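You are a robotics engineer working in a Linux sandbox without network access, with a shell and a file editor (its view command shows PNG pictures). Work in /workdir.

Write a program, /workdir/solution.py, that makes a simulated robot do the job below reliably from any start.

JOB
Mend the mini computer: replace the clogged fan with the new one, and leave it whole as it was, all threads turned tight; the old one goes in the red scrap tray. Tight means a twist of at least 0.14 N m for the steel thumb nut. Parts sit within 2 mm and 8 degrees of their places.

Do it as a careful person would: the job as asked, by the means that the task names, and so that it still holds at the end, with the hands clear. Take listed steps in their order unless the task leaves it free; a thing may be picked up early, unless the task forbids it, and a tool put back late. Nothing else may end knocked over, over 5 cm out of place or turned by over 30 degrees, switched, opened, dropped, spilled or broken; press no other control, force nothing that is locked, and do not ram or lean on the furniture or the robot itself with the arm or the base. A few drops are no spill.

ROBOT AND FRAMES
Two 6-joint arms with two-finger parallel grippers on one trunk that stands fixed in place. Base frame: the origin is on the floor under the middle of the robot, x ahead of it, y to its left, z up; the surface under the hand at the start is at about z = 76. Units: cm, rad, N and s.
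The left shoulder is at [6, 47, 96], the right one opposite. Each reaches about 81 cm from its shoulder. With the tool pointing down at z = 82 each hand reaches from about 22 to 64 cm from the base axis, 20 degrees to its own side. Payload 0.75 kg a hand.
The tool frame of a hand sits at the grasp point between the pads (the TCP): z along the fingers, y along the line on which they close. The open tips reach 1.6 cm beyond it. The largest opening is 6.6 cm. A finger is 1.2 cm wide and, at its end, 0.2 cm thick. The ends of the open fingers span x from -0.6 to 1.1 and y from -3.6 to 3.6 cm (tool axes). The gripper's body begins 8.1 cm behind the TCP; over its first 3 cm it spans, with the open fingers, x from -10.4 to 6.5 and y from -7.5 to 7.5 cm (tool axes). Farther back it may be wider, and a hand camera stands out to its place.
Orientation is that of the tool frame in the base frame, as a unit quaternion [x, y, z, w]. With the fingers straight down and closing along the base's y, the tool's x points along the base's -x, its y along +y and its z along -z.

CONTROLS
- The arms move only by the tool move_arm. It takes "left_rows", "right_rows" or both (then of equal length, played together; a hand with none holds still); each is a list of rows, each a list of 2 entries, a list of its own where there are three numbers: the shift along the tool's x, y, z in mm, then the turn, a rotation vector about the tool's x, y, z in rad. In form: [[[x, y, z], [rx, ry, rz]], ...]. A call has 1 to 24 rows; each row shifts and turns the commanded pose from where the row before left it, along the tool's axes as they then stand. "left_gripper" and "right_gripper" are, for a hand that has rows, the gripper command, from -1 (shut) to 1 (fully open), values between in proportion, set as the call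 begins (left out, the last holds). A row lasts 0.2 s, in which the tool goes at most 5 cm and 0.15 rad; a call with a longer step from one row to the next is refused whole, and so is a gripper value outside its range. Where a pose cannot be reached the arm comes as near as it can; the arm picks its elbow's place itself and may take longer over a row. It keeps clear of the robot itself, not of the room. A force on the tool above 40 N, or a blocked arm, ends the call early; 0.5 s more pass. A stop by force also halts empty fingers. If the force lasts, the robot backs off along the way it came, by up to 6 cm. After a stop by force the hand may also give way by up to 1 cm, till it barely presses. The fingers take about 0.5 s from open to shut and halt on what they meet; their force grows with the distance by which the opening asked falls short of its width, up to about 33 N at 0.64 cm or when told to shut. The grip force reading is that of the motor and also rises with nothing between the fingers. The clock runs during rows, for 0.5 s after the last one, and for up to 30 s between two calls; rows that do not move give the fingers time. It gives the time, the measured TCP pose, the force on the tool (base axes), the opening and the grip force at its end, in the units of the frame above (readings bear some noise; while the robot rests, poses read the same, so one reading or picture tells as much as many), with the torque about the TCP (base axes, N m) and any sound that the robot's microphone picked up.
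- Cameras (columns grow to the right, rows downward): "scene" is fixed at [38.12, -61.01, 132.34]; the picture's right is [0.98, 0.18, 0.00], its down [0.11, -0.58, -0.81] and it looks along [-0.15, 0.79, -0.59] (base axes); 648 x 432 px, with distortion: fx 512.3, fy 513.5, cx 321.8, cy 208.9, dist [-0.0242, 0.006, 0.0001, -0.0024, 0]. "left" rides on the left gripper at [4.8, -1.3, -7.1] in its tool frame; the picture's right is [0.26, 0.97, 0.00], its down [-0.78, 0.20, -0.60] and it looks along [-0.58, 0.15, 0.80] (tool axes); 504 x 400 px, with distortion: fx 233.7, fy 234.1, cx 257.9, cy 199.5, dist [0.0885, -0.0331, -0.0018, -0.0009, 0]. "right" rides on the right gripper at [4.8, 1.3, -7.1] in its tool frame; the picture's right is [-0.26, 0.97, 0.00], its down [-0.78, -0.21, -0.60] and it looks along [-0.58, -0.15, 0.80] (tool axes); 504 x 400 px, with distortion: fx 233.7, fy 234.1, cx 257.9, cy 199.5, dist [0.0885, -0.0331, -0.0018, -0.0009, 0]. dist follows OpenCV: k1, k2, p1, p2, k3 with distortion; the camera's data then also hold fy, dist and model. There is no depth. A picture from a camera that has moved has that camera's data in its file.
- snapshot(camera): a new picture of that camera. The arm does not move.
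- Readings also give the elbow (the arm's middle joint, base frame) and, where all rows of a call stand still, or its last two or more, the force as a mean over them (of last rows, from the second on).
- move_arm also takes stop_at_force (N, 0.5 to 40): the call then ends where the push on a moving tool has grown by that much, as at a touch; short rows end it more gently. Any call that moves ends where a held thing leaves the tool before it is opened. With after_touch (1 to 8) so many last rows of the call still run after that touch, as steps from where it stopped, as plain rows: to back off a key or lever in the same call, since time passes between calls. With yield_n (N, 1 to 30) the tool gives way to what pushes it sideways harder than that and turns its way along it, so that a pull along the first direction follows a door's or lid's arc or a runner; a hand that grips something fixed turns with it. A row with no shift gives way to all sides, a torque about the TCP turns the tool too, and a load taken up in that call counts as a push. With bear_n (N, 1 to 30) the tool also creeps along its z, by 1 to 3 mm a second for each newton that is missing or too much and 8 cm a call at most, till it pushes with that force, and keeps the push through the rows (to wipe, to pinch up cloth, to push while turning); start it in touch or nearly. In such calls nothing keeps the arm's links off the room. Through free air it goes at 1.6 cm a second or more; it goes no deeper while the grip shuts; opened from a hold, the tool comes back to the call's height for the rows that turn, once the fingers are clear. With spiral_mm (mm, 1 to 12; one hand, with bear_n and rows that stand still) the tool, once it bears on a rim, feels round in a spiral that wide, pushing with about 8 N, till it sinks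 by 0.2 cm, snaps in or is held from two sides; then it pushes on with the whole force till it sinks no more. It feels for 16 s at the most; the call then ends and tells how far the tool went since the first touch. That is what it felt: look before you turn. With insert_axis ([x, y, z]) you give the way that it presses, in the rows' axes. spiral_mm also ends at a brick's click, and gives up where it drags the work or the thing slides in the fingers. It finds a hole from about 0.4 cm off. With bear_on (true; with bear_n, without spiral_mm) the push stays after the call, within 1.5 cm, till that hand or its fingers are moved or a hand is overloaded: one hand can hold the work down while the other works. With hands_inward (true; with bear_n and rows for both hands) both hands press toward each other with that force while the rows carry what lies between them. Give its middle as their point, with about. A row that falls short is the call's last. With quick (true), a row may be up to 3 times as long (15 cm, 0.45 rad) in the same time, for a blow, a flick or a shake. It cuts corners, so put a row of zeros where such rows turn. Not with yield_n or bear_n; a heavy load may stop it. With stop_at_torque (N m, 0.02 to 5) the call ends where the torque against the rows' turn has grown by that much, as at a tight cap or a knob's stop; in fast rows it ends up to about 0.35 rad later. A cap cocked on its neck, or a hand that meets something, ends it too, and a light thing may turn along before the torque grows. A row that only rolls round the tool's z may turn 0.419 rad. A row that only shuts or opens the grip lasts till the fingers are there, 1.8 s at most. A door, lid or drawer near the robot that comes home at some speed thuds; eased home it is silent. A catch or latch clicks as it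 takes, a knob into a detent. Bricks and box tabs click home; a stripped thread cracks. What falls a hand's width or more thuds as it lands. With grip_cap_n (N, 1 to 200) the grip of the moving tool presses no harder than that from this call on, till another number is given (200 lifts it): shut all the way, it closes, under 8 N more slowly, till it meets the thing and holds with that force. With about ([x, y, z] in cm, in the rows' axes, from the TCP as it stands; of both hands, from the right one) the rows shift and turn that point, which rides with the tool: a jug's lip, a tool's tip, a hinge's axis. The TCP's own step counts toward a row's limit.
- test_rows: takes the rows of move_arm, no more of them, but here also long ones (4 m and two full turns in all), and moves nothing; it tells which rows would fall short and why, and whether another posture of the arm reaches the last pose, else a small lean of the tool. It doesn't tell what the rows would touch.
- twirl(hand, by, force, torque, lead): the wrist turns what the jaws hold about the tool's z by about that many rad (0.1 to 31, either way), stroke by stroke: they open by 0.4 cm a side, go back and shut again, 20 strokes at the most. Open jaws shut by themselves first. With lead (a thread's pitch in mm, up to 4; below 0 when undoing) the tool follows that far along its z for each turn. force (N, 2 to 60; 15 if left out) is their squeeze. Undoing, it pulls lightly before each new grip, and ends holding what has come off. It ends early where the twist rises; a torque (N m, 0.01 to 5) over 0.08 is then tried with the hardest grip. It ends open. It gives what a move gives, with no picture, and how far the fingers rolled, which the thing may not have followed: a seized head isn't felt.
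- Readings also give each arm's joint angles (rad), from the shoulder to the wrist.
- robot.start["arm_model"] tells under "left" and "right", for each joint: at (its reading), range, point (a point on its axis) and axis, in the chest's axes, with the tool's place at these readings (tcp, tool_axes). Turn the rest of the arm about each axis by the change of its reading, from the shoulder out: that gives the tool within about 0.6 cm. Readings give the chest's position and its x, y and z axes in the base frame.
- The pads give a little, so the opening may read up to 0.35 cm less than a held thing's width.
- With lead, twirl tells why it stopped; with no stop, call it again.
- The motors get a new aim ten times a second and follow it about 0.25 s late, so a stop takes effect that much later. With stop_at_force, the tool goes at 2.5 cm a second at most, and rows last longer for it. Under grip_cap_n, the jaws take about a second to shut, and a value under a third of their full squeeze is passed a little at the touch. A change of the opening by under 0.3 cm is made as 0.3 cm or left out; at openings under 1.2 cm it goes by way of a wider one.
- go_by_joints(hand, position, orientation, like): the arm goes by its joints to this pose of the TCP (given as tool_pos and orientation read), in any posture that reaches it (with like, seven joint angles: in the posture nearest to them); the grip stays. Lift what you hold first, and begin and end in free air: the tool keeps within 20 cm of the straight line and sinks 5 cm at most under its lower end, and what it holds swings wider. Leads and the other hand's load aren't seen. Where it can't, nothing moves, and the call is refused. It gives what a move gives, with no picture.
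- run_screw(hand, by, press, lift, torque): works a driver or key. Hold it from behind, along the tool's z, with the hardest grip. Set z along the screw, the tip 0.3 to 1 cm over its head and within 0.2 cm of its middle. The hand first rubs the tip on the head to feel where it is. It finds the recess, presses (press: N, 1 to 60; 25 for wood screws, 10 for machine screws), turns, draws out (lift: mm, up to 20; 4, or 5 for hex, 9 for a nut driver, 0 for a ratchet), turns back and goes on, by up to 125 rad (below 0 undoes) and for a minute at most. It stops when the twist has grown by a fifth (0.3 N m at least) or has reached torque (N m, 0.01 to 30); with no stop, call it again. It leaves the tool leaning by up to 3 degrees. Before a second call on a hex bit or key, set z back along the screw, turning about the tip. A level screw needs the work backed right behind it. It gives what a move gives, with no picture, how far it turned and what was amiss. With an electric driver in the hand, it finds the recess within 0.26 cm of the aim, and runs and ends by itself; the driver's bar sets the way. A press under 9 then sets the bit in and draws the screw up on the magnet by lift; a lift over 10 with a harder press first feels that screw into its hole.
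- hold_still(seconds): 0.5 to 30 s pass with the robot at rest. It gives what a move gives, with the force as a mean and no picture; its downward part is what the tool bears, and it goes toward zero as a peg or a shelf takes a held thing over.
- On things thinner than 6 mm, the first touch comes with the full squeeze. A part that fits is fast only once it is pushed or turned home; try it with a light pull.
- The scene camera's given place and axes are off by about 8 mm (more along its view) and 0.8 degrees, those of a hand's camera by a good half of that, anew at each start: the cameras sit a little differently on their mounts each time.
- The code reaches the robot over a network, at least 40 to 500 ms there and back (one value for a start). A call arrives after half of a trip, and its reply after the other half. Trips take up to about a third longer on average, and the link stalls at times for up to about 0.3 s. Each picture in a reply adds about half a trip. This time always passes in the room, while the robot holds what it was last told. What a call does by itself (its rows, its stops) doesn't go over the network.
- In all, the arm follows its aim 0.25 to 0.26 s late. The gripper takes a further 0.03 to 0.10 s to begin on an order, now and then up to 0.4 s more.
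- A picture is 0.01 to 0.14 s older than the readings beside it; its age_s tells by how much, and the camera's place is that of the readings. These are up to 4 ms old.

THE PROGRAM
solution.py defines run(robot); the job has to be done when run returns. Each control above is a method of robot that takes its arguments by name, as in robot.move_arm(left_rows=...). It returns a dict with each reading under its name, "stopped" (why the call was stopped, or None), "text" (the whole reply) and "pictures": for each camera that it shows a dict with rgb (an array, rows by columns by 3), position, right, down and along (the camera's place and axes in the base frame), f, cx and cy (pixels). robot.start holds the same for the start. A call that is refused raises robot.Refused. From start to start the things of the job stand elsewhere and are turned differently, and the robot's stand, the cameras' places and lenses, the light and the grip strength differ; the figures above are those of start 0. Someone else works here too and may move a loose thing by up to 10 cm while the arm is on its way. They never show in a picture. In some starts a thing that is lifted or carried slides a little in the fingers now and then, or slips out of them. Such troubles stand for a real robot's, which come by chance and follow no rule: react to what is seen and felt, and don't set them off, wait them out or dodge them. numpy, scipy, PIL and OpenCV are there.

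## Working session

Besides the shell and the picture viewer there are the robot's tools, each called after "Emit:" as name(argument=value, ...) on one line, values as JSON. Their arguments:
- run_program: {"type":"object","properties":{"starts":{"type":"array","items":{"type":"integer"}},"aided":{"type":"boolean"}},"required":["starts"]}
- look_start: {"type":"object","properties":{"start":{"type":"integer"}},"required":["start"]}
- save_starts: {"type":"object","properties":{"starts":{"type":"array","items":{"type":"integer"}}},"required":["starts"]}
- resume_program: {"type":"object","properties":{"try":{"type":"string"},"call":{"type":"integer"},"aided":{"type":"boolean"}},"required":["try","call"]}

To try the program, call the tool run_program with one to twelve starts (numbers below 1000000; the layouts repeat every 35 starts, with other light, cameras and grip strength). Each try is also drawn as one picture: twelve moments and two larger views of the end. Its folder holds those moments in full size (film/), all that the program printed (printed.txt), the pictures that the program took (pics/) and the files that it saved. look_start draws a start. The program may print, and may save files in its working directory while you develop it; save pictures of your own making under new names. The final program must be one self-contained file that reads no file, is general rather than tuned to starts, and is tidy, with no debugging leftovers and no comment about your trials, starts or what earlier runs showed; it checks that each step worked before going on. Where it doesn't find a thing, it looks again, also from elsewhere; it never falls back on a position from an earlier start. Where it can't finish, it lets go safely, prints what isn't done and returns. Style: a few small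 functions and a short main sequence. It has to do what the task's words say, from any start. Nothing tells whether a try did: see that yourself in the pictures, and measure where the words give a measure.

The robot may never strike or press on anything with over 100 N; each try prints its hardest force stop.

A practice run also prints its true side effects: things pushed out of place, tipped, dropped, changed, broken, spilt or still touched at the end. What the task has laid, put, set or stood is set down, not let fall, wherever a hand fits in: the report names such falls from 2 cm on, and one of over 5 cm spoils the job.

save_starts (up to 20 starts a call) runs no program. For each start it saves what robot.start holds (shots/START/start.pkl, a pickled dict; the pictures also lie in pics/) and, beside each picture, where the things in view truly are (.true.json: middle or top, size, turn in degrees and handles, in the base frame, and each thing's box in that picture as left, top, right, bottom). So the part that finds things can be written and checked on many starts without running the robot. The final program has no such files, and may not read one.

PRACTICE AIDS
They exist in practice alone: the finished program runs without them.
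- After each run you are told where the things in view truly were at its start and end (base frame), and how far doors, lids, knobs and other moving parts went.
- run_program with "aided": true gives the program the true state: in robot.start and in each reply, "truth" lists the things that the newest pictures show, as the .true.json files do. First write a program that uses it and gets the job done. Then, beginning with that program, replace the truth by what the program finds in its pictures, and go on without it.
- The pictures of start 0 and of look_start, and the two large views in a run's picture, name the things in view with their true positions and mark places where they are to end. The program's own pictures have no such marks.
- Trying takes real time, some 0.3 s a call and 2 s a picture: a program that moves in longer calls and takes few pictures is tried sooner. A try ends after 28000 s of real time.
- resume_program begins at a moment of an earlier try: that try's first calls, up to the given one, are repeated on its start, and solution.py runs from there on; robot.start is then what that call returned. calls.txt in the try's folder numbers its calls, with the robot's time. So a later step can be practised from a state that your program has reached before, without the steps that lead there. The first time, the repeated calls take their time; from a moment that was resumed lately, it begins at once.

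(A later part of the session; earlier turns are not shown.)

```bash
cd /workdir/dev; cat src/g_bench.py src/h_job.py
```

```text
# ---------------------------------------------------------------- finding and moving things

class Bench:
    """The hands, the things and the ways to find, take and put them. A part that is on the case or in a hand has no place."""

    def __init__(self, robot):
        self.robot, self.top = robot, Top()
        self.hands = [Hand(robot, side) for side in ("left", "right")]
        self.hands[0].partner, self.hands[1].partner = self.hands[::-1]
        tilts = (0, .25, -.25, .5, -.5)
        self.case = Thing("case", SHUT_CASE, (12.2, 5.8, 4.6), PI, 1.2, tilts)
        self.lid = Thing("lid", LID, (12.2, 5.8, .8), PI, seat=[0, 0, RIM])
        self.nuts = [Thing("nut", NUT, (2.1, 2.1, 1.3), 0, along=.15, seat=[end * STUD, 0, LID_TOP]) for end in (1, -1)]
        self.old_fan = Thing("old fan", OLD_FAN, (4, 4, 1), PI / 2, tilts=tilts, seat=[0, 0, SEAT])
        self.new_fan = Thing("new fan", NEW_FAN, (4, 4, 1), PI / 2, tilts=tilts)
        self.tray = Thing("tray", TRAY, (8.5, 10, 2.2), PI)
        self.worker, self.home = None, None

    def others(self, *but):
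        things = [self.case, self.lid, *self.nuts, self.old_fan, self.new_fan, self.tray]
        return [thing for thing in things if thing.place is not None and thing not in but]

    def nearest_hand(self, thing):
        return min(self.hands, key=lambda hand: norm(thing.place[:2] - hand.shoulder))

    def travel(self, hand, goal):
        """Go to a pose: straight if it is all but above or below, else up, across and down."""
        start = hand.pose
        if norm((goal - start)[:2, 3]) > .8 or gap(start, goal)[1] > .2:
            lowest = [[0, 0, 1.6]] if hand.load is None else apply(hand.in_hand, hand.load.corners())
            way = np.linspace(start[:3, 3], goal[:3, 3], 20) * [1, 1, 0] + [0, 0, TABLE]
            near_case = self.case.place is not None and self.case.distance(way).min() < 8
            floor = TABLE + (1 if hand.load is self.case else 6 if near_case else 3.5)
            for pose in (start, goal):
                rise = floor - apply(pose, lowest)[:, 2].min()
                if rise > .2:
                    hand.settle(raised(pose, rise), .4)
        hand.go(goal, 2.5 if gap(hand.pose, goal)[0] > 5 else .7)

    def rest(self, hand):
        goal = on_table((25, 33 * hand.sign, 0), 18) @ grasp(0, 0)
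        if gap(hand.pose, goal)[0] > 4:
            self.travel(hand, goal)

    def use(self, hand):
        self.rest(hand.partner)
        return hand

    def overlook(self, hand, place, height):
        """Take the hand to three views of a place, one after another."""
        way = place[:2] - hand.shoulder
        middle = hand.shoulder + way * min(1, 51 / norm(way))
        for turn in (0, 2.1, -2.1):
            yaw = np.arctan2(way[1], way[0]) + turn
            self.travel(hand, on_table((*middle, yaw), height) @ grasp(0, 0) @ frame([3, 0, 0]))
            yield

    def spot(self, thing, picture):
        """Search the whole top for a thing in a picture of the scene camera."""
        spread = np.array([1, 1, 1.5, .02, .02, .1])
        for other in self.others(thing):
            picture.hide(other.pose, other.corners() * [.6, .6, 1])
        middle = np.array([43, 0, 0 if thing.place is None else thing.place[2]])
        score, place = max(((picture.fit(thing.edges, lambda x: inv(picture.camera) @ on_table(place) @ frame(*np.split(spread * x, 2)),
                                         np.zeros(6), 3)[0] + picture.contrast(thing.edges, place[None], 0, .2)[0], place)
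                            for place in picture.scan(thing.edges, 0, middle, (24, 40, thing.period / 2))), key=lambda fit: fit[0])
        if score > .8:
            thing.lay(place)
        return score > .8

    def scene(self):
        for hand in self.hands:
            self.rest(hand)
        return Picture(self.robot.snapshot(camera="scene")["pictures"]["scene"])

    def search(self, hand, thing):
        """Look for a thing all round its place; for one that has fallen, on the case too."""
        zones, others = [(thing.place, thing.lie[0], 14)], self.others(thing)
        if thing.fallen:
            zones = [(thing.place, 0, 16)] + [(self.case.place, height, 7) for height in (SEAT, RIM, LID_TOP) if thing is not self.case]
            others = [other for other in others if other not in (self.case, self.tray)]
        hidden = [(other.pose, other.corners() * (1 if other in self.nuts else [.7, .7, 1])) for other in others]
        hidden += [(self.case.pose @ frame(nut.seat), nut.corners()) for nut in self.nuts if thing in self.nuts and nut.place is None]
        return hand.look(thing, zones, hidden)

    def find(self, hand, thing):
        """See a thing from where the hand is, else from higher up and other sides, else with the scene camera."""
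        if self.search(hand, thing):
            return
        if hand.load is None:
            if any(self.search(hand, thing) for _ in self.overlook(hand, thing.place, 14)):
                return
            self.spot(thing, self.scene())
        thing.fallen = True
        raise Trouble(f"the {thing.name} is not where it was")

    def align(self, hand, thing, pose, within=.12):
        """Bring the tool to a pose given in a thing's frame, looking at the thing after each move."""
        for _ in range(5):
            self.travel(hand, thing.pose @ pose)
            if not hand.look(thing):
                raise Trouble(f"the {thing.name} is out of sight")
            miss = (thing.pose @ pose - hand.pose)[:3, 3]
            if norm(miss * [1, 1, .5]) < within:
                return

    def approach(self, hand, thing, pose, above, higher=4):
        """Come over a thing, find it and stop a little above a pose given in its frame."""
        self.travel(hand, raised(thing.pose @ pose, above + higher))
        self.find(hand, thing)
        self.align(hand, thing, raised(pose, above), .2)

    def clearance(self, hand, pose, opening, *but):
        """The least gap between the hand and the things, or what may lie low on the table."""
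        middles, radii = hand.spheres(pose, opening)
        return min([(middles[4:, 2] - radii[4:]).min() - TABLE - 2.4] + [(thing.distance(middles) - radii).min() for thing in self.others(*but)])

    def effort(self, hand, pose, thing, *but):
        """How awkward it is to hold a thing at a pose: tilted, cramped, or with the hand's bulk toward the back of the desk."""
        clearance = self.clearance(hand, pose, thing.size[1] + 1, thing, *but)
        if clearance < .3 - thing.fallen or not hand.reaches(pose, raised(pose, 6)):
            return np.inf
        return 6 * norm(pose[:2, 2]) + 4 * max(0, 1.5 - clearance) - pose[0, 0]

    def room(self, thing, places):
        """How much more room than it needs a thing has at each place, with the fingers at its sides."""
        half = thing.size[:2] / 2
        spots = [complex(x, y) for x, y in itertools.product(*(np.linspace(-h, h, int(1.4 * h) + 2) for h in half))]
        spots = np.r_[spots, (half[1] + 1) * 1j ** np.arange(4)][:, None] * np.exp(1j * places[:, 2]) + places[:, :2] @ [1, 1j]
        return self.top.room(np.dstack([spots.real, spots.imag]), self.others(thing), thing).min(0) - .8

    def free_places(self, thing, cost):
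        """The places where a thing has room, and their costs, which favour the roomy ones."""
        places = np.array(list(itertools.product(range(24, 58), range(-36, 37), np.arange(12) * PI / 6)), float)
        room = self.room(thing, places)
        return places[room > 0], (cost(places) - 3 * np.minimum(room, 2.5))[room > 0]

    def best_place(self, hand, thing, hold, places, costs, height=0.0, receiver=None):
        """The least cost, and its place, among the places that a hand reaches with a given hold on a thing,
        and from where the receiver, if there is one, can take it."""
        wrist = apply(hold, [0, 0, -20])
        radii = np.abs((places[:, :2] - hand.shoulder) @ [1, 1j] + complex(*wrist[:2]) * np.exp(1j * places[:, 2]))
        order, best = [i for i in np.argsort(costs) if 24 < radii[i] < 57.5], (np.inf, None)
        for i in [order[rank] for rank in np.unique(np.geomspace(1, 9999, 150).astype(int) - 1) if rank < len(order)]:
            if costs[i] - 1 < best[0]:
                pose = on_table(places[i], height)
                cost = costs[i] + self.effort(hand, pose @ hold, thing, *[self.tray] * (height > 0))
                if receiver and cost < best[0]:
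                    cost += min(self.effort(receiver, pose @ other, thing) for other in thing.grasps) + 1
                best = min(best, (cost, places[i]), key=lambda option: option[0])
        return best

    def choose(self, thing, cost, holds=None):
        """The hand and the grasp for taking a thing; cost(hand, grasp) tells what comes of each."""
        under = [other for other in self.others(thing) if other.distance(thing.pose[:3, 3]) < .1]
        in_way = np.vstack([apply(self.case.pose, POSTS)] + [apply(other.pose, other.edges[:, :3]) for other in under])
        options = [(np.inf, None, None)]
        for hand, hold in itertools.product(self.hands, holds or thing.grasps):
            effort = self.effort(hand, thing.pose @ hold, thing, *under)
            if effort < np.inf:
                fingers = [[.4, side * (thing.size[1] / 2 + .8 + .4 * up), 1.2 - up] for side in (-1, 1) for up in (0, 1, 2)]
                cramped = max(0, 1.5 - norm(apply(thing.pose @ hold, fingers)[:, None] - in_way, axis=2).min()) if under else 0
                options.append((effort + 10 * cramped + cost(hand, hold), hand, hold))
        return min(options, key=lambda option: option[0])[1:]

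    def close_on(self, hand, thing, pose):
        """Shut the fingers on a thing that is at a pose."""
        hand.grip(0)
        if abs(hand.opening - thing.size[1] + .12) > .35:
            thing.lay(place_of(pose), pose[2, 3] - TABLE, fallen=True)
            raise Trouble(f"the fingers missed the {thing.name}")
        hand.in_hand = inv(hand.pose) @ pose
        hand.in_hand[1, 3] = 0
        if thing.place is not None and not thing.fallen:
            self.top.clear(thing)
        hand.load = thing
        thing.lay(None)

    def take(self, hand, thing, hold):
        self.use(hand).grip(thing.size[1] + 1.5)
        self.approach(hand, thing, hold, thing.size[2] + .6 - apply(hold, [0, 0, 1.6])[2])
        self.align(hand, thing, hold, .17)
        self.close_on(hand, thing, thing.pose)

    def release(self, hand, rise):
        thing, hand.load = hand.load, None
        hand.relax()
        hand.grip(thing.size[1] + .8)
        hand.settle(raised(hand.pose, rise), .5, 1)

    def set_down(self, hand, place, height=0.0):
        thing = hand.load
        if not thing.tip:
            hand.check_load()
        self.travel(hand, on_table(place, height + .6) @ inv(hand.in_hand))
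        hand.go(on_table(place, height - .25) @ inv(hand.in_hand), .3, touching=True)
        thing.lay(place_of(hand.pose @ hand.in_hand), height)
        self.release(hand, thing.size[2] + 2.5)
        if not (thing.tip or hand.look(thing)):
            thing.fallen = True
            raise Trouble(f"the {thing.name} is not where it was put")

    def park(self, hand, cost, receiver=None):
        """Set the held thing down at the free place that costs least, after a look that it is still free."""
        thing = hand.load
        for _ in range(4):
            _, place = self.best_place(hand, thing, inv(hand.in_hand), *self.free_places(thing, cost), receiver=receiver)
            if place is None:
                break
            self.travel(hand, on_table(place, 3.6) @ inv(hand.in_hand))
            self.top.survey(hand.view(), 24, self.others())
            if self.room(thing, place[None])[0] > -.4:
                self.top.bare &= norm(self.top.cells[..., :2] - place[:2], axis=2) > .5
                return self.set_down(hand, place)
        raise Trouble(f"there is no room for the {thing.name}")

    def put_aside(self, hand):
        """Park the held thing near the case, in easy reach and away from the front edge. The lid's way is kept apart from the nuts."""
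        thing, origin = hand.load, (self.home if hand.load is self.case else self.case.place)[:2]
        nuts = [nut.place[:2] for nut in self.nuts if nut.place is not None]

        def closeness(points, ends):
            return np.maximum(10 - norm(np.linspace(origin, ends, 6).reshape(6, -1, 2) - points, axis=2).min(0), 0)

        def cost(places, parked=thing):
            spots = places[:, :2]
            far, near_edge = np.maximum([norm(spots - hand.shoulder, axis=1) - 52, 36 - spots[:, 0]], 0)
            plain = norm(spots - origin, axis=1) + 1.5 * far + .6 * near_edge
            if parked is self.lid:
                return plain + 3 * sum(closeness(nut, spots) for nut in nuts)
            if parked not in self.nuts:
                return plain
            if self.lid.place is not None:
                return plain + 3 * closeness(spots, self.lid.place[:2])
            wanted, costs = self.free_places(self.lid, lambda places: cost(places, self.lid))
            return plain + 3 * sum(closeness(spots, wanted[best, :2]) for best in np.argsort(costs)[:1])

        self.park(hand, cost)

    def pass_on(self, thing, receiver):
        """Move a thing to where the receiver takes it more easily; with the receiver itself, if it can."""
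        origin = self.case.place if thing.place is None else thing.place

        def cost(places):
            return 2 * np.maximum(norm(places[:, :2] - receiver.shoulder, axis=1) - 54, 0) + .3 * norm(places[:, :2] - origin[:2], axis=1)

        hand = next((hand for hand in self.hands if hand.load is thing), None)
        if hand is None:
            places, costs = self.free_places(thing, cost)
            hand, hold = self.choose(thing, lambda hand, hold: self.best_place(hand, thing, hold, places, costs)[0] + 30 * (hand is not receiver))
            if hand is None:
                thing.fallen = True
                raise Trouble(f"the {thing.name} lies where no hand gets at it")
            self.take(hand, thing, hold)
        self.park(hand, cost, receiver)
# ---------------------------------------------------------------- the job

THREAD_TURN, THREAD_DEPTH = 38, .5
TIGHT = .14
CROSSWISE = 1.25


def look_round(bench):
    """Find the things and the free parts of the top, and get to know both hands."""
    picture = bench.scene()
    bench.top.survey(picture, 200, [])
    for thing in bench.others():
        thing.lay(None)
    for thing in (bench.tray, bench.case, bench.new_fan):
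        if not bench.spot(thing, picture):
            raise Trouble(f"the {thing.name} is not to be seen")
    for hand in sorted(bench.hands, key=lambda hand: hand is bench.nearest_hand(bench.case)):
        thing = bench.case if hand is bench.nearest_hand(bench.case) else min(
            (bench.case, bench.tray), key=lambda thing: norm(thing.place[:2] - hand.shoulder))
< truncated lines 275-518 >
...proach(hand, tray, pose @ inv(hand.in_hand), 3)
        bench.set_down(hand, place_of(tray.pose @ pose), .4)
    raise Trouble("the old fan does not get to the tray")


def take_upright(bench, thing, fits=lambda hold: True):
    """Take a thing from straight above with the working hand, passing it nearer first if need be."""
    for _ in range(4):
        hand, hold = bench.choose(thing, lambda hand, hold: 0 if hand is bench.worker and hold[2, 2] < -.999 and fits(hold) else np.inf)
        if hand:
            return bench.take(hand, thing, hold)
        bench.pass_on(thing, bench.worker)
    raise Trouble(f"the {thing.name} does not get within reach")


def search_pattern(width, count=20):
    """Offsets that spiral out from a point."""
    return [width * np.sqrt(i / count) * np.array([np.cos(2.4 * i), np.sin(2.4 * i), 0]) for i in range(count)]


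def fit_new_fan(bench):
    hand, case, fan = bench.worker, bench.case, bench.new_fan
    take_upright(bench, fan)
    seats = [frame([0, 0, SEAT], [0, 0, quarter * PI / 2]) for quarter in range(4)]
    seat = min((seat for seat in seats if abs((seat @ inv(hand.in_hand))[0, 1]) > .7),
               key=lambda seat: abs(hand.roll_for(case.pose @ seat @ inv(hand.in_hand)) + hand.spin * hand.angles[5]))
    bench.approach(hand, case, seat @ inv(hand.in_hand), 3.3)
    for offset in search_pattern(.15, 5):
        hand.check_load()
        pose = frame(offset) @ seat @ inv(hand.in_hand)
        bench.align(hand, case, raised(pose, 1.4), .15)
        bench.align(hand, case, raised(pose, .7), .1)
        hand.heard = ""
        hand.go(case.pose @ pose, .25, touching=True)
        for force in (12, 18, 22, 26, 29, 32):
            hand.press(force)
            if "snap" in hand.heard:
                case.edges = WALLS
                return bench.release(hand, 4.5)
        hand.press(0)
    raise Trouble("the new fan does not snap in")


def put_on_lid(bench):
    """The lid is lined up crosswise and rolled back; then it tries for the studs, a little apart each time."""
    hand, case, lid = bench.use(bring_case_near(bench)), bench.case, bench.lid
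    bench.travel(hand, case.pose @ raised(over_lid(bench, RIM), 5))
    if lid.place is None:
        return check_lid(bench)
    case.edges = WALLS
    bench.find(hand, case)
    take_upright(bench, lid, lambda hold: hand.solve(case.pose @ raised(hold, RIM), roll=2.9) is not None)

    def holding(offset, height):
        return raised(frame(offset), height) @ inv(hand.in_hand)

    turn = -CROSSWISE * np.sign(hand.spin * hand.wanted[5] + hand.roll_for(case.pose @ holding((0, 0, 0), RIM)))
    across = frame(turn=[0, 0, -turn])
    case.edges = CASE_ENDS
    bench.align(hand, case, holding((0, 0, 0), STUD_TOP + 1.2) @ across, .3)
    for offset in search_pattern(.26):
        hand.check_load()
        bench.align(hand, case, holding(offset, STUD_TOP + .6) @ across, .08)
        hand.roll(hand.roll_for(case.pose @ holding(offset, STUD_TOP + .6)))
        for depth in (-.1, .4, .9):
            hand.go(case.pose @ holding(offset, STUD_TOP - depth), .25, touching=True)
            ends = apply(hand.check_load(), [[STUD, 0, 0], [-STUD, 0, 0]])[:, 2] - TABLE
            if ends.max() > STUD_TOP - depth + .45:
                break
        else:
            hand.go(raised(hand.pose, RIM - .2 - ends.mean()), .3, touching=True)
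            bench.release(hand, 4)
            return check_lid(bench)
        hand.relax()
        hand.settle(raised(hand.pose, STUD_TOP + .6 - ends.min()), .2, .3)
        hand.roll(turn)
    raise Trouble("the lid does not go over the studs")


def check_lid(bench):
    case, lid = bench.case, bench.lid
    lid.lay(case.place, RIM, fallen=True)
    if not bench.worker.look(lid) or np.any(np.abs(lid.lie - [RIM, 0, 0]) > [.6, .1, .1]):
        raise Trouble("the lid does not lie flat on the case")
    lid.lay(None)
    case.edges = SHUT_CASE


def put_on_nut(bench, nut):
    hand, case = bring_case_near(bench), bench.case
    nut.undone = THREAD_TURN
    take_upright(bench, nut)
    hand.check_load()

    def holding(offset, height):
        pose = frame(offset) @ over_stud(bench, nut, height - LID_TOP, 0)
        return pose @ frame([0, 0, 1.95] - hand.in_hand[:3, 3])

    bench.approach(hand, case, holding((0, 0, 0), STUD_TOP), 1.5)
    for offset in search_pattern(.3):
        hand.check_load()
        bench.align(hand, case, holding(offset, STUD_TOP + .35), .08)
        hand.go(case.pose @ holding(offset, STUD_TOP - .55), .25, touching=True)
        for force, depth in ((6, .4), (9, .27)):
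            hand.press(force)
            hand.roll(.25)
            hand.roll(-.25)
            bench.find(hand, case)
            if hand.check_load()[2, 3] < TABLE + STUD_TOP - depth:
                hand.load = None
                return hand.relax()
        hand.relax()
        hand.go(raised(hand.pose, .5), .3)
    raise Trouble("a nut does not go on its stud")


def screw_on_nut(bench, nut):
    """Run the nut down in strokes. Where it binds, turn it slowly under a hard press till the twist is well over tight."""
    hand, binds = bench.worker, 0
    (come_to_nut if nut.place is None else put_on_nut)(bench, nut)
    for _ in range(16):
        press, step = (13, .2) if nut.undone < 1.3 * STROKE else (8, .41)
        if not turn_nut(bench, nut, -STROKE, press, .05, step):
            continue
        seated = nut.undone < 3
        if turn_nut(bench, nut, -.5, min(15 + 3 * binds, 24), max(1.45 - .1 * binds, 1.1) * TIGHT, .05):
            if seated:
                hand.grip(3.6)
                return hand.settle(raised(hand.pose, 4), .5, 1)
            turn_nut(bench, nut, 2, 13, .1)
        binds += seated
    raise Trouble("a nut does not get tight")


def put_case_back(bench):
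    def astray():
        shift = bench.case.place - bench.home
        return norm(shift[:2]) > 4 or abs(wrap(shift[2])) > .43

    if astray() and not shift_case(bench, *places_near(bench, bench.home)) or astray():
        raise Trouble("the case is not back in its place")


def let_go(bench):
    """After trouble: note what has slipped away, and lift the empty hands clear."""
    for hand in bench.hands:
        if hand.load and abs(hand.opening - hand.load.size[1]) > .6:
            hand.load.lay(place_of(hand.pose @ hand.in_hand), fallen=True)
            hand.load = None
        if hand.load is None and hand.pose[2, 3] < TABLE + 10:
            hand.relax()
            hand.grip(hand.opening + 1)
            hand.go(raised(hand.pose @ frame([0, 0, -3]), 3), 1)


def fit_posture(picture, nut, tip, yaw):
    """The score, x and y of a nut that is tipped in a given way."""
    place, spread = np.r_[nut.place[:2], yaw], np.array([.3, .3, .2, .03, .03, .12])
    edges = nut_outline(tip, on_table(place, nut.lie[0]), picture.camera)
    places = place + np.array(list(itertools.product(np.arange(-1.2, 1.3, .1), np.arange(-1.2, 1.3, .1), [0])))
    pose = on_table(places[picture.contrast(edges, places, nut.lie[0], .1).argmax()], nut.lie[0])
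    score, x, _ = picture.fit(edges, lambda x: inv(picture.camera) @ pose @ frame(*np.split(spread * x, 2)), np.zeros(6), 3)
    return score - .004 * x @ x + .08 * (tip > 1), *apply(pose, (spread * x)[:3])[:2]


def examine_nut(bench, hand, nut):
    """Tell from three sides how a nut is tipped, and whether it is there at all."""
    postures = [(0, 0), (PI, PI), *itertools.product((.8, PI / 2), np.arange(18) * PI / 9)]
    pictures = [hand.view() for _ in bench.overlook(hand, nut.place, 8 + nut.lie[0])]
    for picture, other in itertools.product(pictures, bench.others(nut, bench.case, bench.tray)):
        picture.hide(other.pose, other.corners() * [.7, .7, 1])
    fits = np.array([[fit_posture(picture, nut, *posture) for picture in pictures] for posture in postures])
    best = fits[..., 0].mean(1).argmax()
    if fits[best, :, 0].mean() > .45:
        nut.tip, nut.place = postures[best][0], np.r_[np.median(fits[best, :, 1:], 0), postures[best][1]]
    return fits[best, :, 0].mean() > .45


def find_nut(bench, hand, nut):
    """Seek a fallen nut at grey spots of the table, where its rims seem to show, and where it was last."""
    last, grey, clues = (nut.place, nut.lie[0]), 0, []
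    for _ in bench.overlook(hand, nut.place, 13):
        grey = np.maximum(grey, bench.top.greyness(hand.view(), bench.others(nut)))
        if bench.search(hand, nut):
            clues.append((nut.place, nut.lie[0]))
        nut.lay(*last, fallen=True)
    for rank in (0, 2):
        spot = bench.top.cells.reshape(-1, 3)[grey.argmax()]
        if grey.max() > .05:
            clues.insert(rank, (spot * [1, 1, 0], 0))
        grey *= norm(bench.top.cells - spot, axis=2) > 2.5
    for clue in clues + [(last[0], 0)]:
        nut.lay(*clue, fallen=True)
        if examine_nut(bench, hand, nut):
            return
    raise Trouble("a nut is not to be found")


def right_nut(bench, nut):
    """Take a tipped nut with the hand aslant, and set it down with the hand tilted the other way. Tells whether a hand was fit to."""
    holds = [grasp(.15 if nut.tip == PI else .45, yaw + turn, share * tilt) for yaw in np.arange(-2, 3) * .6 * (nut.tip == PI)
             for turn, tilt in ((0, .62), (PI, -.8)) for share in (1, .5, 0)]
    hand, hold = bench.choose(nut, lambda hand, hold: norm(nut.place[:2] - hand.shoulder) / 10 - 15 * abs(hold[2, 0]) - 3 * hold[2, 0], holds)
    if hand is None:
        return False
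    bench.use(hand).grip(4.2)
    for above in (4, 1.8):
        bench.travel(hand, raised(nut.pose @ hold, above))
        nut.edges = nut_outline(nut.tip, nut.pose, hand.pose @ hand.mount)
        hand.look(nut)
        nut.edges = NUT
    hand.settle(nut.pose @ hold, .15, .5)
    bench.close_on(hand, nut, nut.pose)
    way, middle = np.sign(hold[1, 1]), apply(hand.in_hand @ resting(nut.tip), [0, 0, .875])
    turn = min(nut.tip, way * np.arcsin(hold[2, 0]) + .61 + .09 * way)
    nut.tip -= turn
    hand.in_hand = frame(middle, [0, way * turn, 0]) @ frame(turn=turn_of(hand.in_hand))
    hand.in_hand = hand.in_hand @ frame(-apply(resting(nut.tip), [0, 0, .875]))
    bench.put_aside(hand)
    nut.fallen = True
    return True


def drag_free(bench, thing):
    """Slide a thing into the open, with the fingertips on its top."""
    hand, others = bench.use(bench.nearest_hand(thing)), bench.others(thing)

    def merit(way):
        gaps = [min(other.distance(apply(frame(share * way) @ thing.pose, thing.edges[:, :3])).min() for other in others)
                for share in np.arange(1, 6) / 5]
        return (np.minimum(gaps, 2).sum() + 5 * min(bench.room(thing, (thing.place + way)[None])[0], 1)
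                - max(norm((thing.place + way)[:2] - hand.shoulder) - 54, 0))

    way = max((5 * np.array([np.cos(angle), np.sin(angle), 0]) for angle in np.arange(16) * PI / 8), key=merit)
    top = frame(apply(thing.pose, [0, 0, thing.size[2]]))
    poses = [top @ grasp(-.5 * abs(np.sin(tilt)), yaw, tilt) for yaw in np.arange(8) * PI / 4 for tilt in (0, .3, .6)]
    pose = min(poses, key=lambda pose: sum(bench.effort(hand, frame(share * way) @ pose, thing, *others) for share in (0, 1)))
    hand.grip(0)
    bench.travel(hand, raised(pose, 2))
    for goal in (pose, frame(way) @ pose):
        hand.go(raised(goal, -1.2), .3, touching=True)
    hand.settle(raised(hand.pose, 4), .5, 1)
    thing.lay(thing.place + way, fallen=True)


def lift_free(bench, thing):
    """Take a thing that lies askew by any grasp, level it and put it aside. Tells whether a hand was fit to."""
    hand, hold = bench.choose(thing, lambda hand, hold: .5 * abs(hold[0, 3]), thing.spare_grasps)
    if hand:
        top = apply(thing.pose, thing.corners()[::2])[:, 2].max() - TABLE
        bench.take(hand, thing, hold)
        hand.go(on_table(place_of(hand.pose @ hand.in_hand), top) @ inv(hand.in_hand), .3, touching=True)
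        bench.put_aside(hand)
    return hand is not None


def recover(bench, thing):
    """Find a thing that has fallen. Unless it is back on its seat, see that it lies flat on the table, with room for the fingers."""
    hand, struck = bench.use(bench.nearest_hand(thing)), []
    hand.grip(6.6)
    thing.fallen = True
    if thing in bench.nuts:
        find_nut(bench, hand, thing)
    else:
        next(bench.overlook(hand, thing.place, 9))
        bench.find(hand, thing)
        struck = [nut for nut in bench.nuts if nut.place is not None and thing.distance(nut.pose[:3, 3]) < 3]
    for nut in struck:
        nut.fallen = True
    flat = norm(thing.lie[1:]) < .12 and not thing.tip
    if flat and thing.seat and norm((apply(inv(bench.case.pose), thing.pose[:3, 3]) - thing.seat) * [1, 1, .4]) < .4:
        return thing.lay(None)
    if flat and thing.lie[0] < .8:
        thing.lay(thing.place, .4 * (bench.tray.distance(raised(thing.pose, .5)[:3, 3]) == 0))
        if thing in (bench.case, bench.tray) or not struck and bench.choose(thing, lambda hand, hold: 0)[0]:
            return
    if not (right_nut if thing.tip else lift_free)(bench, thing):
        drag_free(bench, thing)


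def tidy_up(bench):
    """Put aside what is still held, and see to what has fallen."""
    let_go(bench)
    for hand in bench.hands:
        if hand.load:
            bench.put_aside(bench.use(hand))
    for _ in range(10):
        astray = [thing for thing in bench.others() if thing.fallen or thing.tip]
        if not astray:
            return
        recover(bench, astray[0])
    raise Trouble(f"the {astray[0].name} does not come to lie right")


def attempt(bench, step, *arguments):
    """Do a step, starting it again after trouble. Tells whether it worked."""
    for tries in range(7):
        try:
            if tries:
                tidy_up(bench)
            step(bench, *arguments)
            return True
        except Exception as trouble:
            print(f"{step.__name__.replace('_', ' ')}: {trouble}")
    return False


def put_down(bench):
    """Lower what is held till it rests on something, and open."""
    let_go(bench)
    for hand in bench.hands:
        if hand.load:
            goal = hand.pose
            while hand.pose[2, 3] < goal[2, 3] + .7:
                goal = raised(goal, -.5)
                hand.go(goal, .3, touching=True)
            bench.release(hand, 6)


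def withdraw(bench):
    for hand in bench.hands:
        bench.rest(hand)


def run(robot):
    bench = Bench(robot)
    first, second = bench.nuts
    steps = [(look_round,), (take_off_nut, first), (take_off_nut, second), (take_off_lid,), (scrap_old_fan,),
             (fit_new_fan,), (put_on_lid,), (screw_on_nut, first), (screw_on_nut, second), (put_case_back,)]
    while steps and attempt(bench, *steps[0]):
        del steps[0]
    if steps:
        print("Not done:", ", ".join(step[0].__name__.replace("_", " ") for step in steps))
        if not attempt(bench, tidy_up):
            attempt(bench, put_down)
    attempt(bench, withdraw)
```

```bash
cd /workdir/dev; sed -n 16,268p src/h_job.py
```

```text
            raise Trouble(f"the {thing.name} is not to be seen")
    for hand in sorted(bench.hands, key=lambda hand: hand is bench.nearest_hand(bench.case)):
        thing = bench.case if hand is bench.nearest_hand(bench.case) else min(
            (bench.case, bench.tray), key=lambda thing: norm(thing.place[:2] - hand.shoulder))
        for _ in bench.overlook(bench.use(hand), thing.place, 11):
            if hand.mount_score < .8:
                hand.calibrate()
            hand.grip(6.6)
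            if hand.mount_score and bench.search(hand, thing):
                bench.top.survey(hand.view(), 30, bench.others())
        if not hand.mount_score:
            raise Trouble(f"the {hand.side} camera does not see its fingers")
        for x in (42, 28):
            bench.travel(hand, on_table((x, 26 * hand.sign, 0), 18) @ grasp(0, 0))
            bench.top.survey(hand.view(), 42, bench.others())
    bench.home = bench.case.place
    bench.top.clear(bench.case, 2)


def places_near(bench, middle):
    """Places round a given one where the case has room, and how far from it they are."""
    shifts = np.array(list(itertools.product(range(-16, 17), range(-16, 17), np.arange(-10, 11) * .15)))
    room = bench.room(bench.case, middle + shifts)
    return middle + shifts[room > 0], (norm(shifts * [1, 1, 9], axis=1) - np.minimum(room, 2))[room > 0]


def shift_case(bench, places, costs):
    """Set the case at the cheapest of these places; tells whether a hand was fit to."""
    case = bench.case
    hand, hold = bench.choose(case, lambda hand, hold: bench.best_place(hand, case, hold, places, costs)[0])
    if hand:
        place = bench.best_place(hand, case, hold, places, costs)[1]
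        bench.take(hand, case, hold)
        bench.set_down(hand, place)
    return hand is not None


def suits(bench, hand, places, spare):
    """Where a hand reaches both studs from straight above, and the other hand one of them aslant."""
    studs = [places[:, :2] + end * STUD * np.c_[np.cos(places[:, 2]), np.sin(places[:, 2])] for end in (1, -1)]
    return ((norm(studs - hand.shoulder, axis=2).max(0) < 58.5 - spare)
            & (norm(studs - hand.partner.shoulder, axis=2).min(0) < 72 - spare))


def bring_case_near(bench):
    """Move the case if the working hand does not reach it well. That is the hand with more room to put things aside."""
    parking, _ = bench.free_places(bench.lid, lambda places: 0)
    hands = sorted(bench.hands, key=lambda hand: -(norm(parking[:, :2] - hand.shoulder, axis=1) < 56).sum())
    for hand in [bench.worker] if bench.worker else hands:
        places, costs = places_near(bench, bench.case.place)
        fit = suits(bench, hand, places, 2.5)
        if suits(bench, hand, bench.case.place[None], 0)[0] or shift_case(bench, places[fit], costs[fit]):
            bench.worker = hand
            return hand
    raise Trouble("the case cannot be brought within reach")


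def nut_height(nut):
    return THREAD_DEPTH * np.clip(nut.undone / THREAD_TURN, 0, 1)


def over_stud(bench, nut, height, along=.15):
    """The tool's pose, in the case's frame, round a nut that is this high above the lid, with the lid in the camera's view."""
    for turn in (.4, 0, .8, -.4, 1.2):
        pose = raised(frame(nut.seat), height) @ grasp(.35, (nut.seat[0] < 0) * PI + bench.worker.sign * turn, along=along)
        if bench.worker.solve(bench.case.pose @ pose, roll=2.7) is not None:
            return pose
    raise Trouble("a nut is out of reach")


def pinch_nut(hand, nut):
    hand.grip(0)
    if not 1.7 < hand.opening < 2.3:
        nut.lay(place_of(hand.pose), LID_TOP, fallen=True)
        raise Trouble("the fingers missed the nut")


def come_to_nut(bench, nut):
    hand = bench.use(bring_case_near(bench))
    pose = over_stud(bench, nut, nut_height(nut))
    hand.grip(3.6)
    bench.approach(hand, bench.case, pose, 1.7)
    hand.settle(bench.case.pose @ pose, .2, .5)
    pinch_nut(hand, nut)


def regrip(bench, nut, turn):
    """Let go of the nut, centre the hand on it anew and take it again, ready for a turn."""
    hand, case, height = bench.worker, bench.case, nut_height(nut)
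    pose = over_stud(bench, nut, height)
    hand.press(0)
    hand.grip(3.3)
    hand.roll(hand.roll_for(case.pose @ pose))
    case.edges = np.vstack([SHUT_CASE, moved(NUT, raised(frame(nut.seat), height))])
    try:
        bench.align(hand, case, pose, .17)
    finally:
        case.edges = SHUT_CASE
    hand.wind_up(turn)
    pinch_nut(hand, nut)


def turn_nut(bench, nut, by, press, twist, step=.41):
    """Turn a nut, bearing on it so that the case stays put. Tells whether that was ended by a twist of so many N m."""
    hand = bench.worker
    regrip(bench, nut, by)
    hand.press(press)
    start = hand.angles[5]
    try:
        return hand.roll(by, step, stop_at_torque=twist)
    finally:
        nut.undone += hand.spin * (hand.angles[5] - start)


def take_off_nut(bench, nut):
    if nut.place is not None:
        return
    come_to_nut(bench, nut)
    binds = 0
    for _ in range(14):
        if turn_nut(bench, nut, STROKE, min(7 + binds, 13), min(.05 + .01 * binds, .1)):
            binds += 1
            turn_nut(bench, nut, .4, 15, .4, .1)
        if nut.undone > THREAD_TURN + 3:
            regrip(bench, nut, 0)
            if lift_from_case(bench, nut, THREAD_DEPTH, 1):
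                return bench.put_aside(bench.worker)
    raise Trouble("a nut does not come off")


def lift_from_case(bench, part, height, rise):
    """Grip a part at a height over its seat and lift it; if the case comes along, set it down again."""
    hand, low, seat = bench.worker, bench.worker.pose, raised(frame(part.seat), height)
    bench.close_on(hand, part, bench.case.pose @ seat)
    hand.heard = ""
    for more in np.arange(.3, 3, .4):
        hand.go(raised(low, rise + more), .3, touching=True)
        risen = hand.pose[2, 3] - low[2, 3]
        if risen > rise:
            break
    if "pop" in hand.heard or hand.left_behind(bench.case, seat[:3, 3], risen):
        return True
    hand.go(low, .3, touching=True)
    hand.load = None
    return False


def over_lid(bench, height):
    """The handier of the tool's two poses, in the case's frame, round a lid at this height."""
    return min((raised(hold, height) for hold in bench.lid.grasps), key=lambda pose: bench.effort(bench.worker, bench.case.pose @ pose, bench.case))


def take_off_lid(bench):
    """The held lid hides the case, so it is rolled crosswise to show that the case has stayed down."""
    if bench.lid.place is not None:
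        return
    hand, case, lid = bench.use(bring_case_near(bench)), bench.case, bench.lid
    pose, case.edges = over_lid(bench, RIM + .15), SHUT_CASE
    hand.grip(6.6)
    bench.approach(hand, case, pose, 1.3)
    bench.align(hand, case, pose, .1)
    bench.close_on(hand, lid, raised(case.pose, RIM))
    low, turn, case.edges = hand.pose, -CROSSWISE * np.sign(hand.spin * hand.angles[5]), CLOGGED_CASE
    hand.settle(raised(low, 3.3), .3, .4)
    hand.roll(turn)
    if not hand.look(case):
        hand.roll(-turn)
        hand.go(raised(low, .3), .3, touching=True)
        bench.release(hand, 4)
        lid.lay(case.place, RIM, fallen=True)
        raise Trouble("the case came up with the lid")
    bench.put_aside(hand)


def plan_pull(bench):
    """Poses in the case's frame for the hand that pulls the fan and for the one that pinches a stud, well apart."""
    case, worker, helper, options = bench.case, bench.worker, bench.worker.partner, []
    pulls = [grasp(SEAT + .35, yaw, tilt) for yaw in (PI / 2, -PI / 2) for tilt in (0, .25, -.25, .5, -.5)]
    pinches = [frame([end * STUD, 0, 3.6], [0, 0, yaw]) @ frame(turn=[0, PI + tilt, 0]) @ frame([-.38, 0, -1.1])
               for end in (1, -1) for yaw in np.arange(24) * PI / 12 for tilt in (.5, .65, .8, -.7, -.85, -1)]
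    pulls, pinches = ([pose for pose in poses if hand.reaches(case.pose @ pose, raised(case.pose @ pose, 6))
                       and bench.clearance(hand, case.pose @ pose, 5, case) > .2] for hand, poses in ((worker, pulls), (helper, pinches)))
    for pull, pinch in itertools.product(pulls, pinches):
        middles, radii = helper.spheres(pinch, .5)
        apart = min((norm(middles[:, None] - others, axis=2) - radii[:, None] - sizes).min()
                    for others, sizes in (worker.spheres(raised(pull, rise), 4.8) for rise in (0, 2, 4, 6)))
        if apart > -.3:
            options.append((min(apart, .8) - norm(pull[:2, 2]) + .5 * min(pinch[2, 0], 0), pull, pinch))
    if not options:
        places, costs = places_near(bench, case.place)
        fit = suits(bench, worker, places, 2.5) & (np.abs(places[:, 2] - case.place[2]) > .4)
        shift_case(bench, places[fit], costs[fit])
        raise Trouble("the hands could not both get at the case where it stood")
    return max(options, key=lambda option: option[0])[1:]


def pull_old_fan(bench):
    """The fan is a push fit, so one hand holds the case down by a stud while the other pulls."""
    case, worker = bench.case, bring_case_near(bench)
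    helper, (pull, pinch) = worker.partner, plan_pull(bench)
    case.edges = CLOGGED_CASE
    bench.use(helper).grip(5)
    bench.approach(helper, case, pinch, 2.2)
    helper.grip(2.4)
    helper.settle(case.pose @ pinch, .2, .5)
    helper.grip(0)
    if helper.opening < .2:
        raise Trouble("the fingers missed the stud")
    helper.press(6)
    worker.grip(4.8)
    bench.approach(worker, case, pull, 3, 3)
    bench.align(worker, case, raised(pull, 1.2), .15)
    bench.align(worker, case, pull, .2)
    case.edges = EMPTY_CASE
    if not lift_from_case(bench, bench.old_fan, 0, 1.7):
        case.edges = CLOGGED_CASE
        raise Trouble("the old fan does not come out")
    worker.go(raised(worker.pose, 3))
    helper.relax()
    helper.grip(1.6)
    helper.go(raised(helper.pose @ frame([0, 0, -2]), .7), .5)
    helper.go(helper.pose @ frame([0, 0, -7]))
    bench.rest(helper)


def scrap_old_fan(bench):
    fan, tray = bench.old_fan, bench.tray

    def into_tray(hand, hold):
        places = tray.place + np.outer(np.arange(24), [0, 0, PI / 12])
        return bench.best_place(hand, fan, hold, places, np.zeros(24), .4)

    if fan.place is None:
        pull_old_fan(bench)
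    for _ in range(5):
        if fan.place is not None and tray.distance(fan.pose[:3, 3]) == 0:
            return
        hand = next((hand for hand in bench.hands if hand.load), None)
        if hand is None:
            hand, hold = bench.choose(fan, lambda hand, hold: into_tray(hand, hold)[0])
            if hand:
                bench.take(hand, fan, hold)
        place = hand and into_tray(hand, inv(hand.in_hand))[1]
        if place is None:
            bench.pass_on(fan, bench.nearest_hand(tray))
            continue
        pose = frame([0, 0, .4], [0, 0, place[2] - tray.place[2]])
        bench.approach(hand, tray, pose @ inv(hand.in_hand), 3)
        bench.set_down(hand, place_of(tray.pose @ pose), .4)
    raise Trouble("the old fan does not get to the tray")


def take_upright(bench, thing, fits=lambda hold: True):
```

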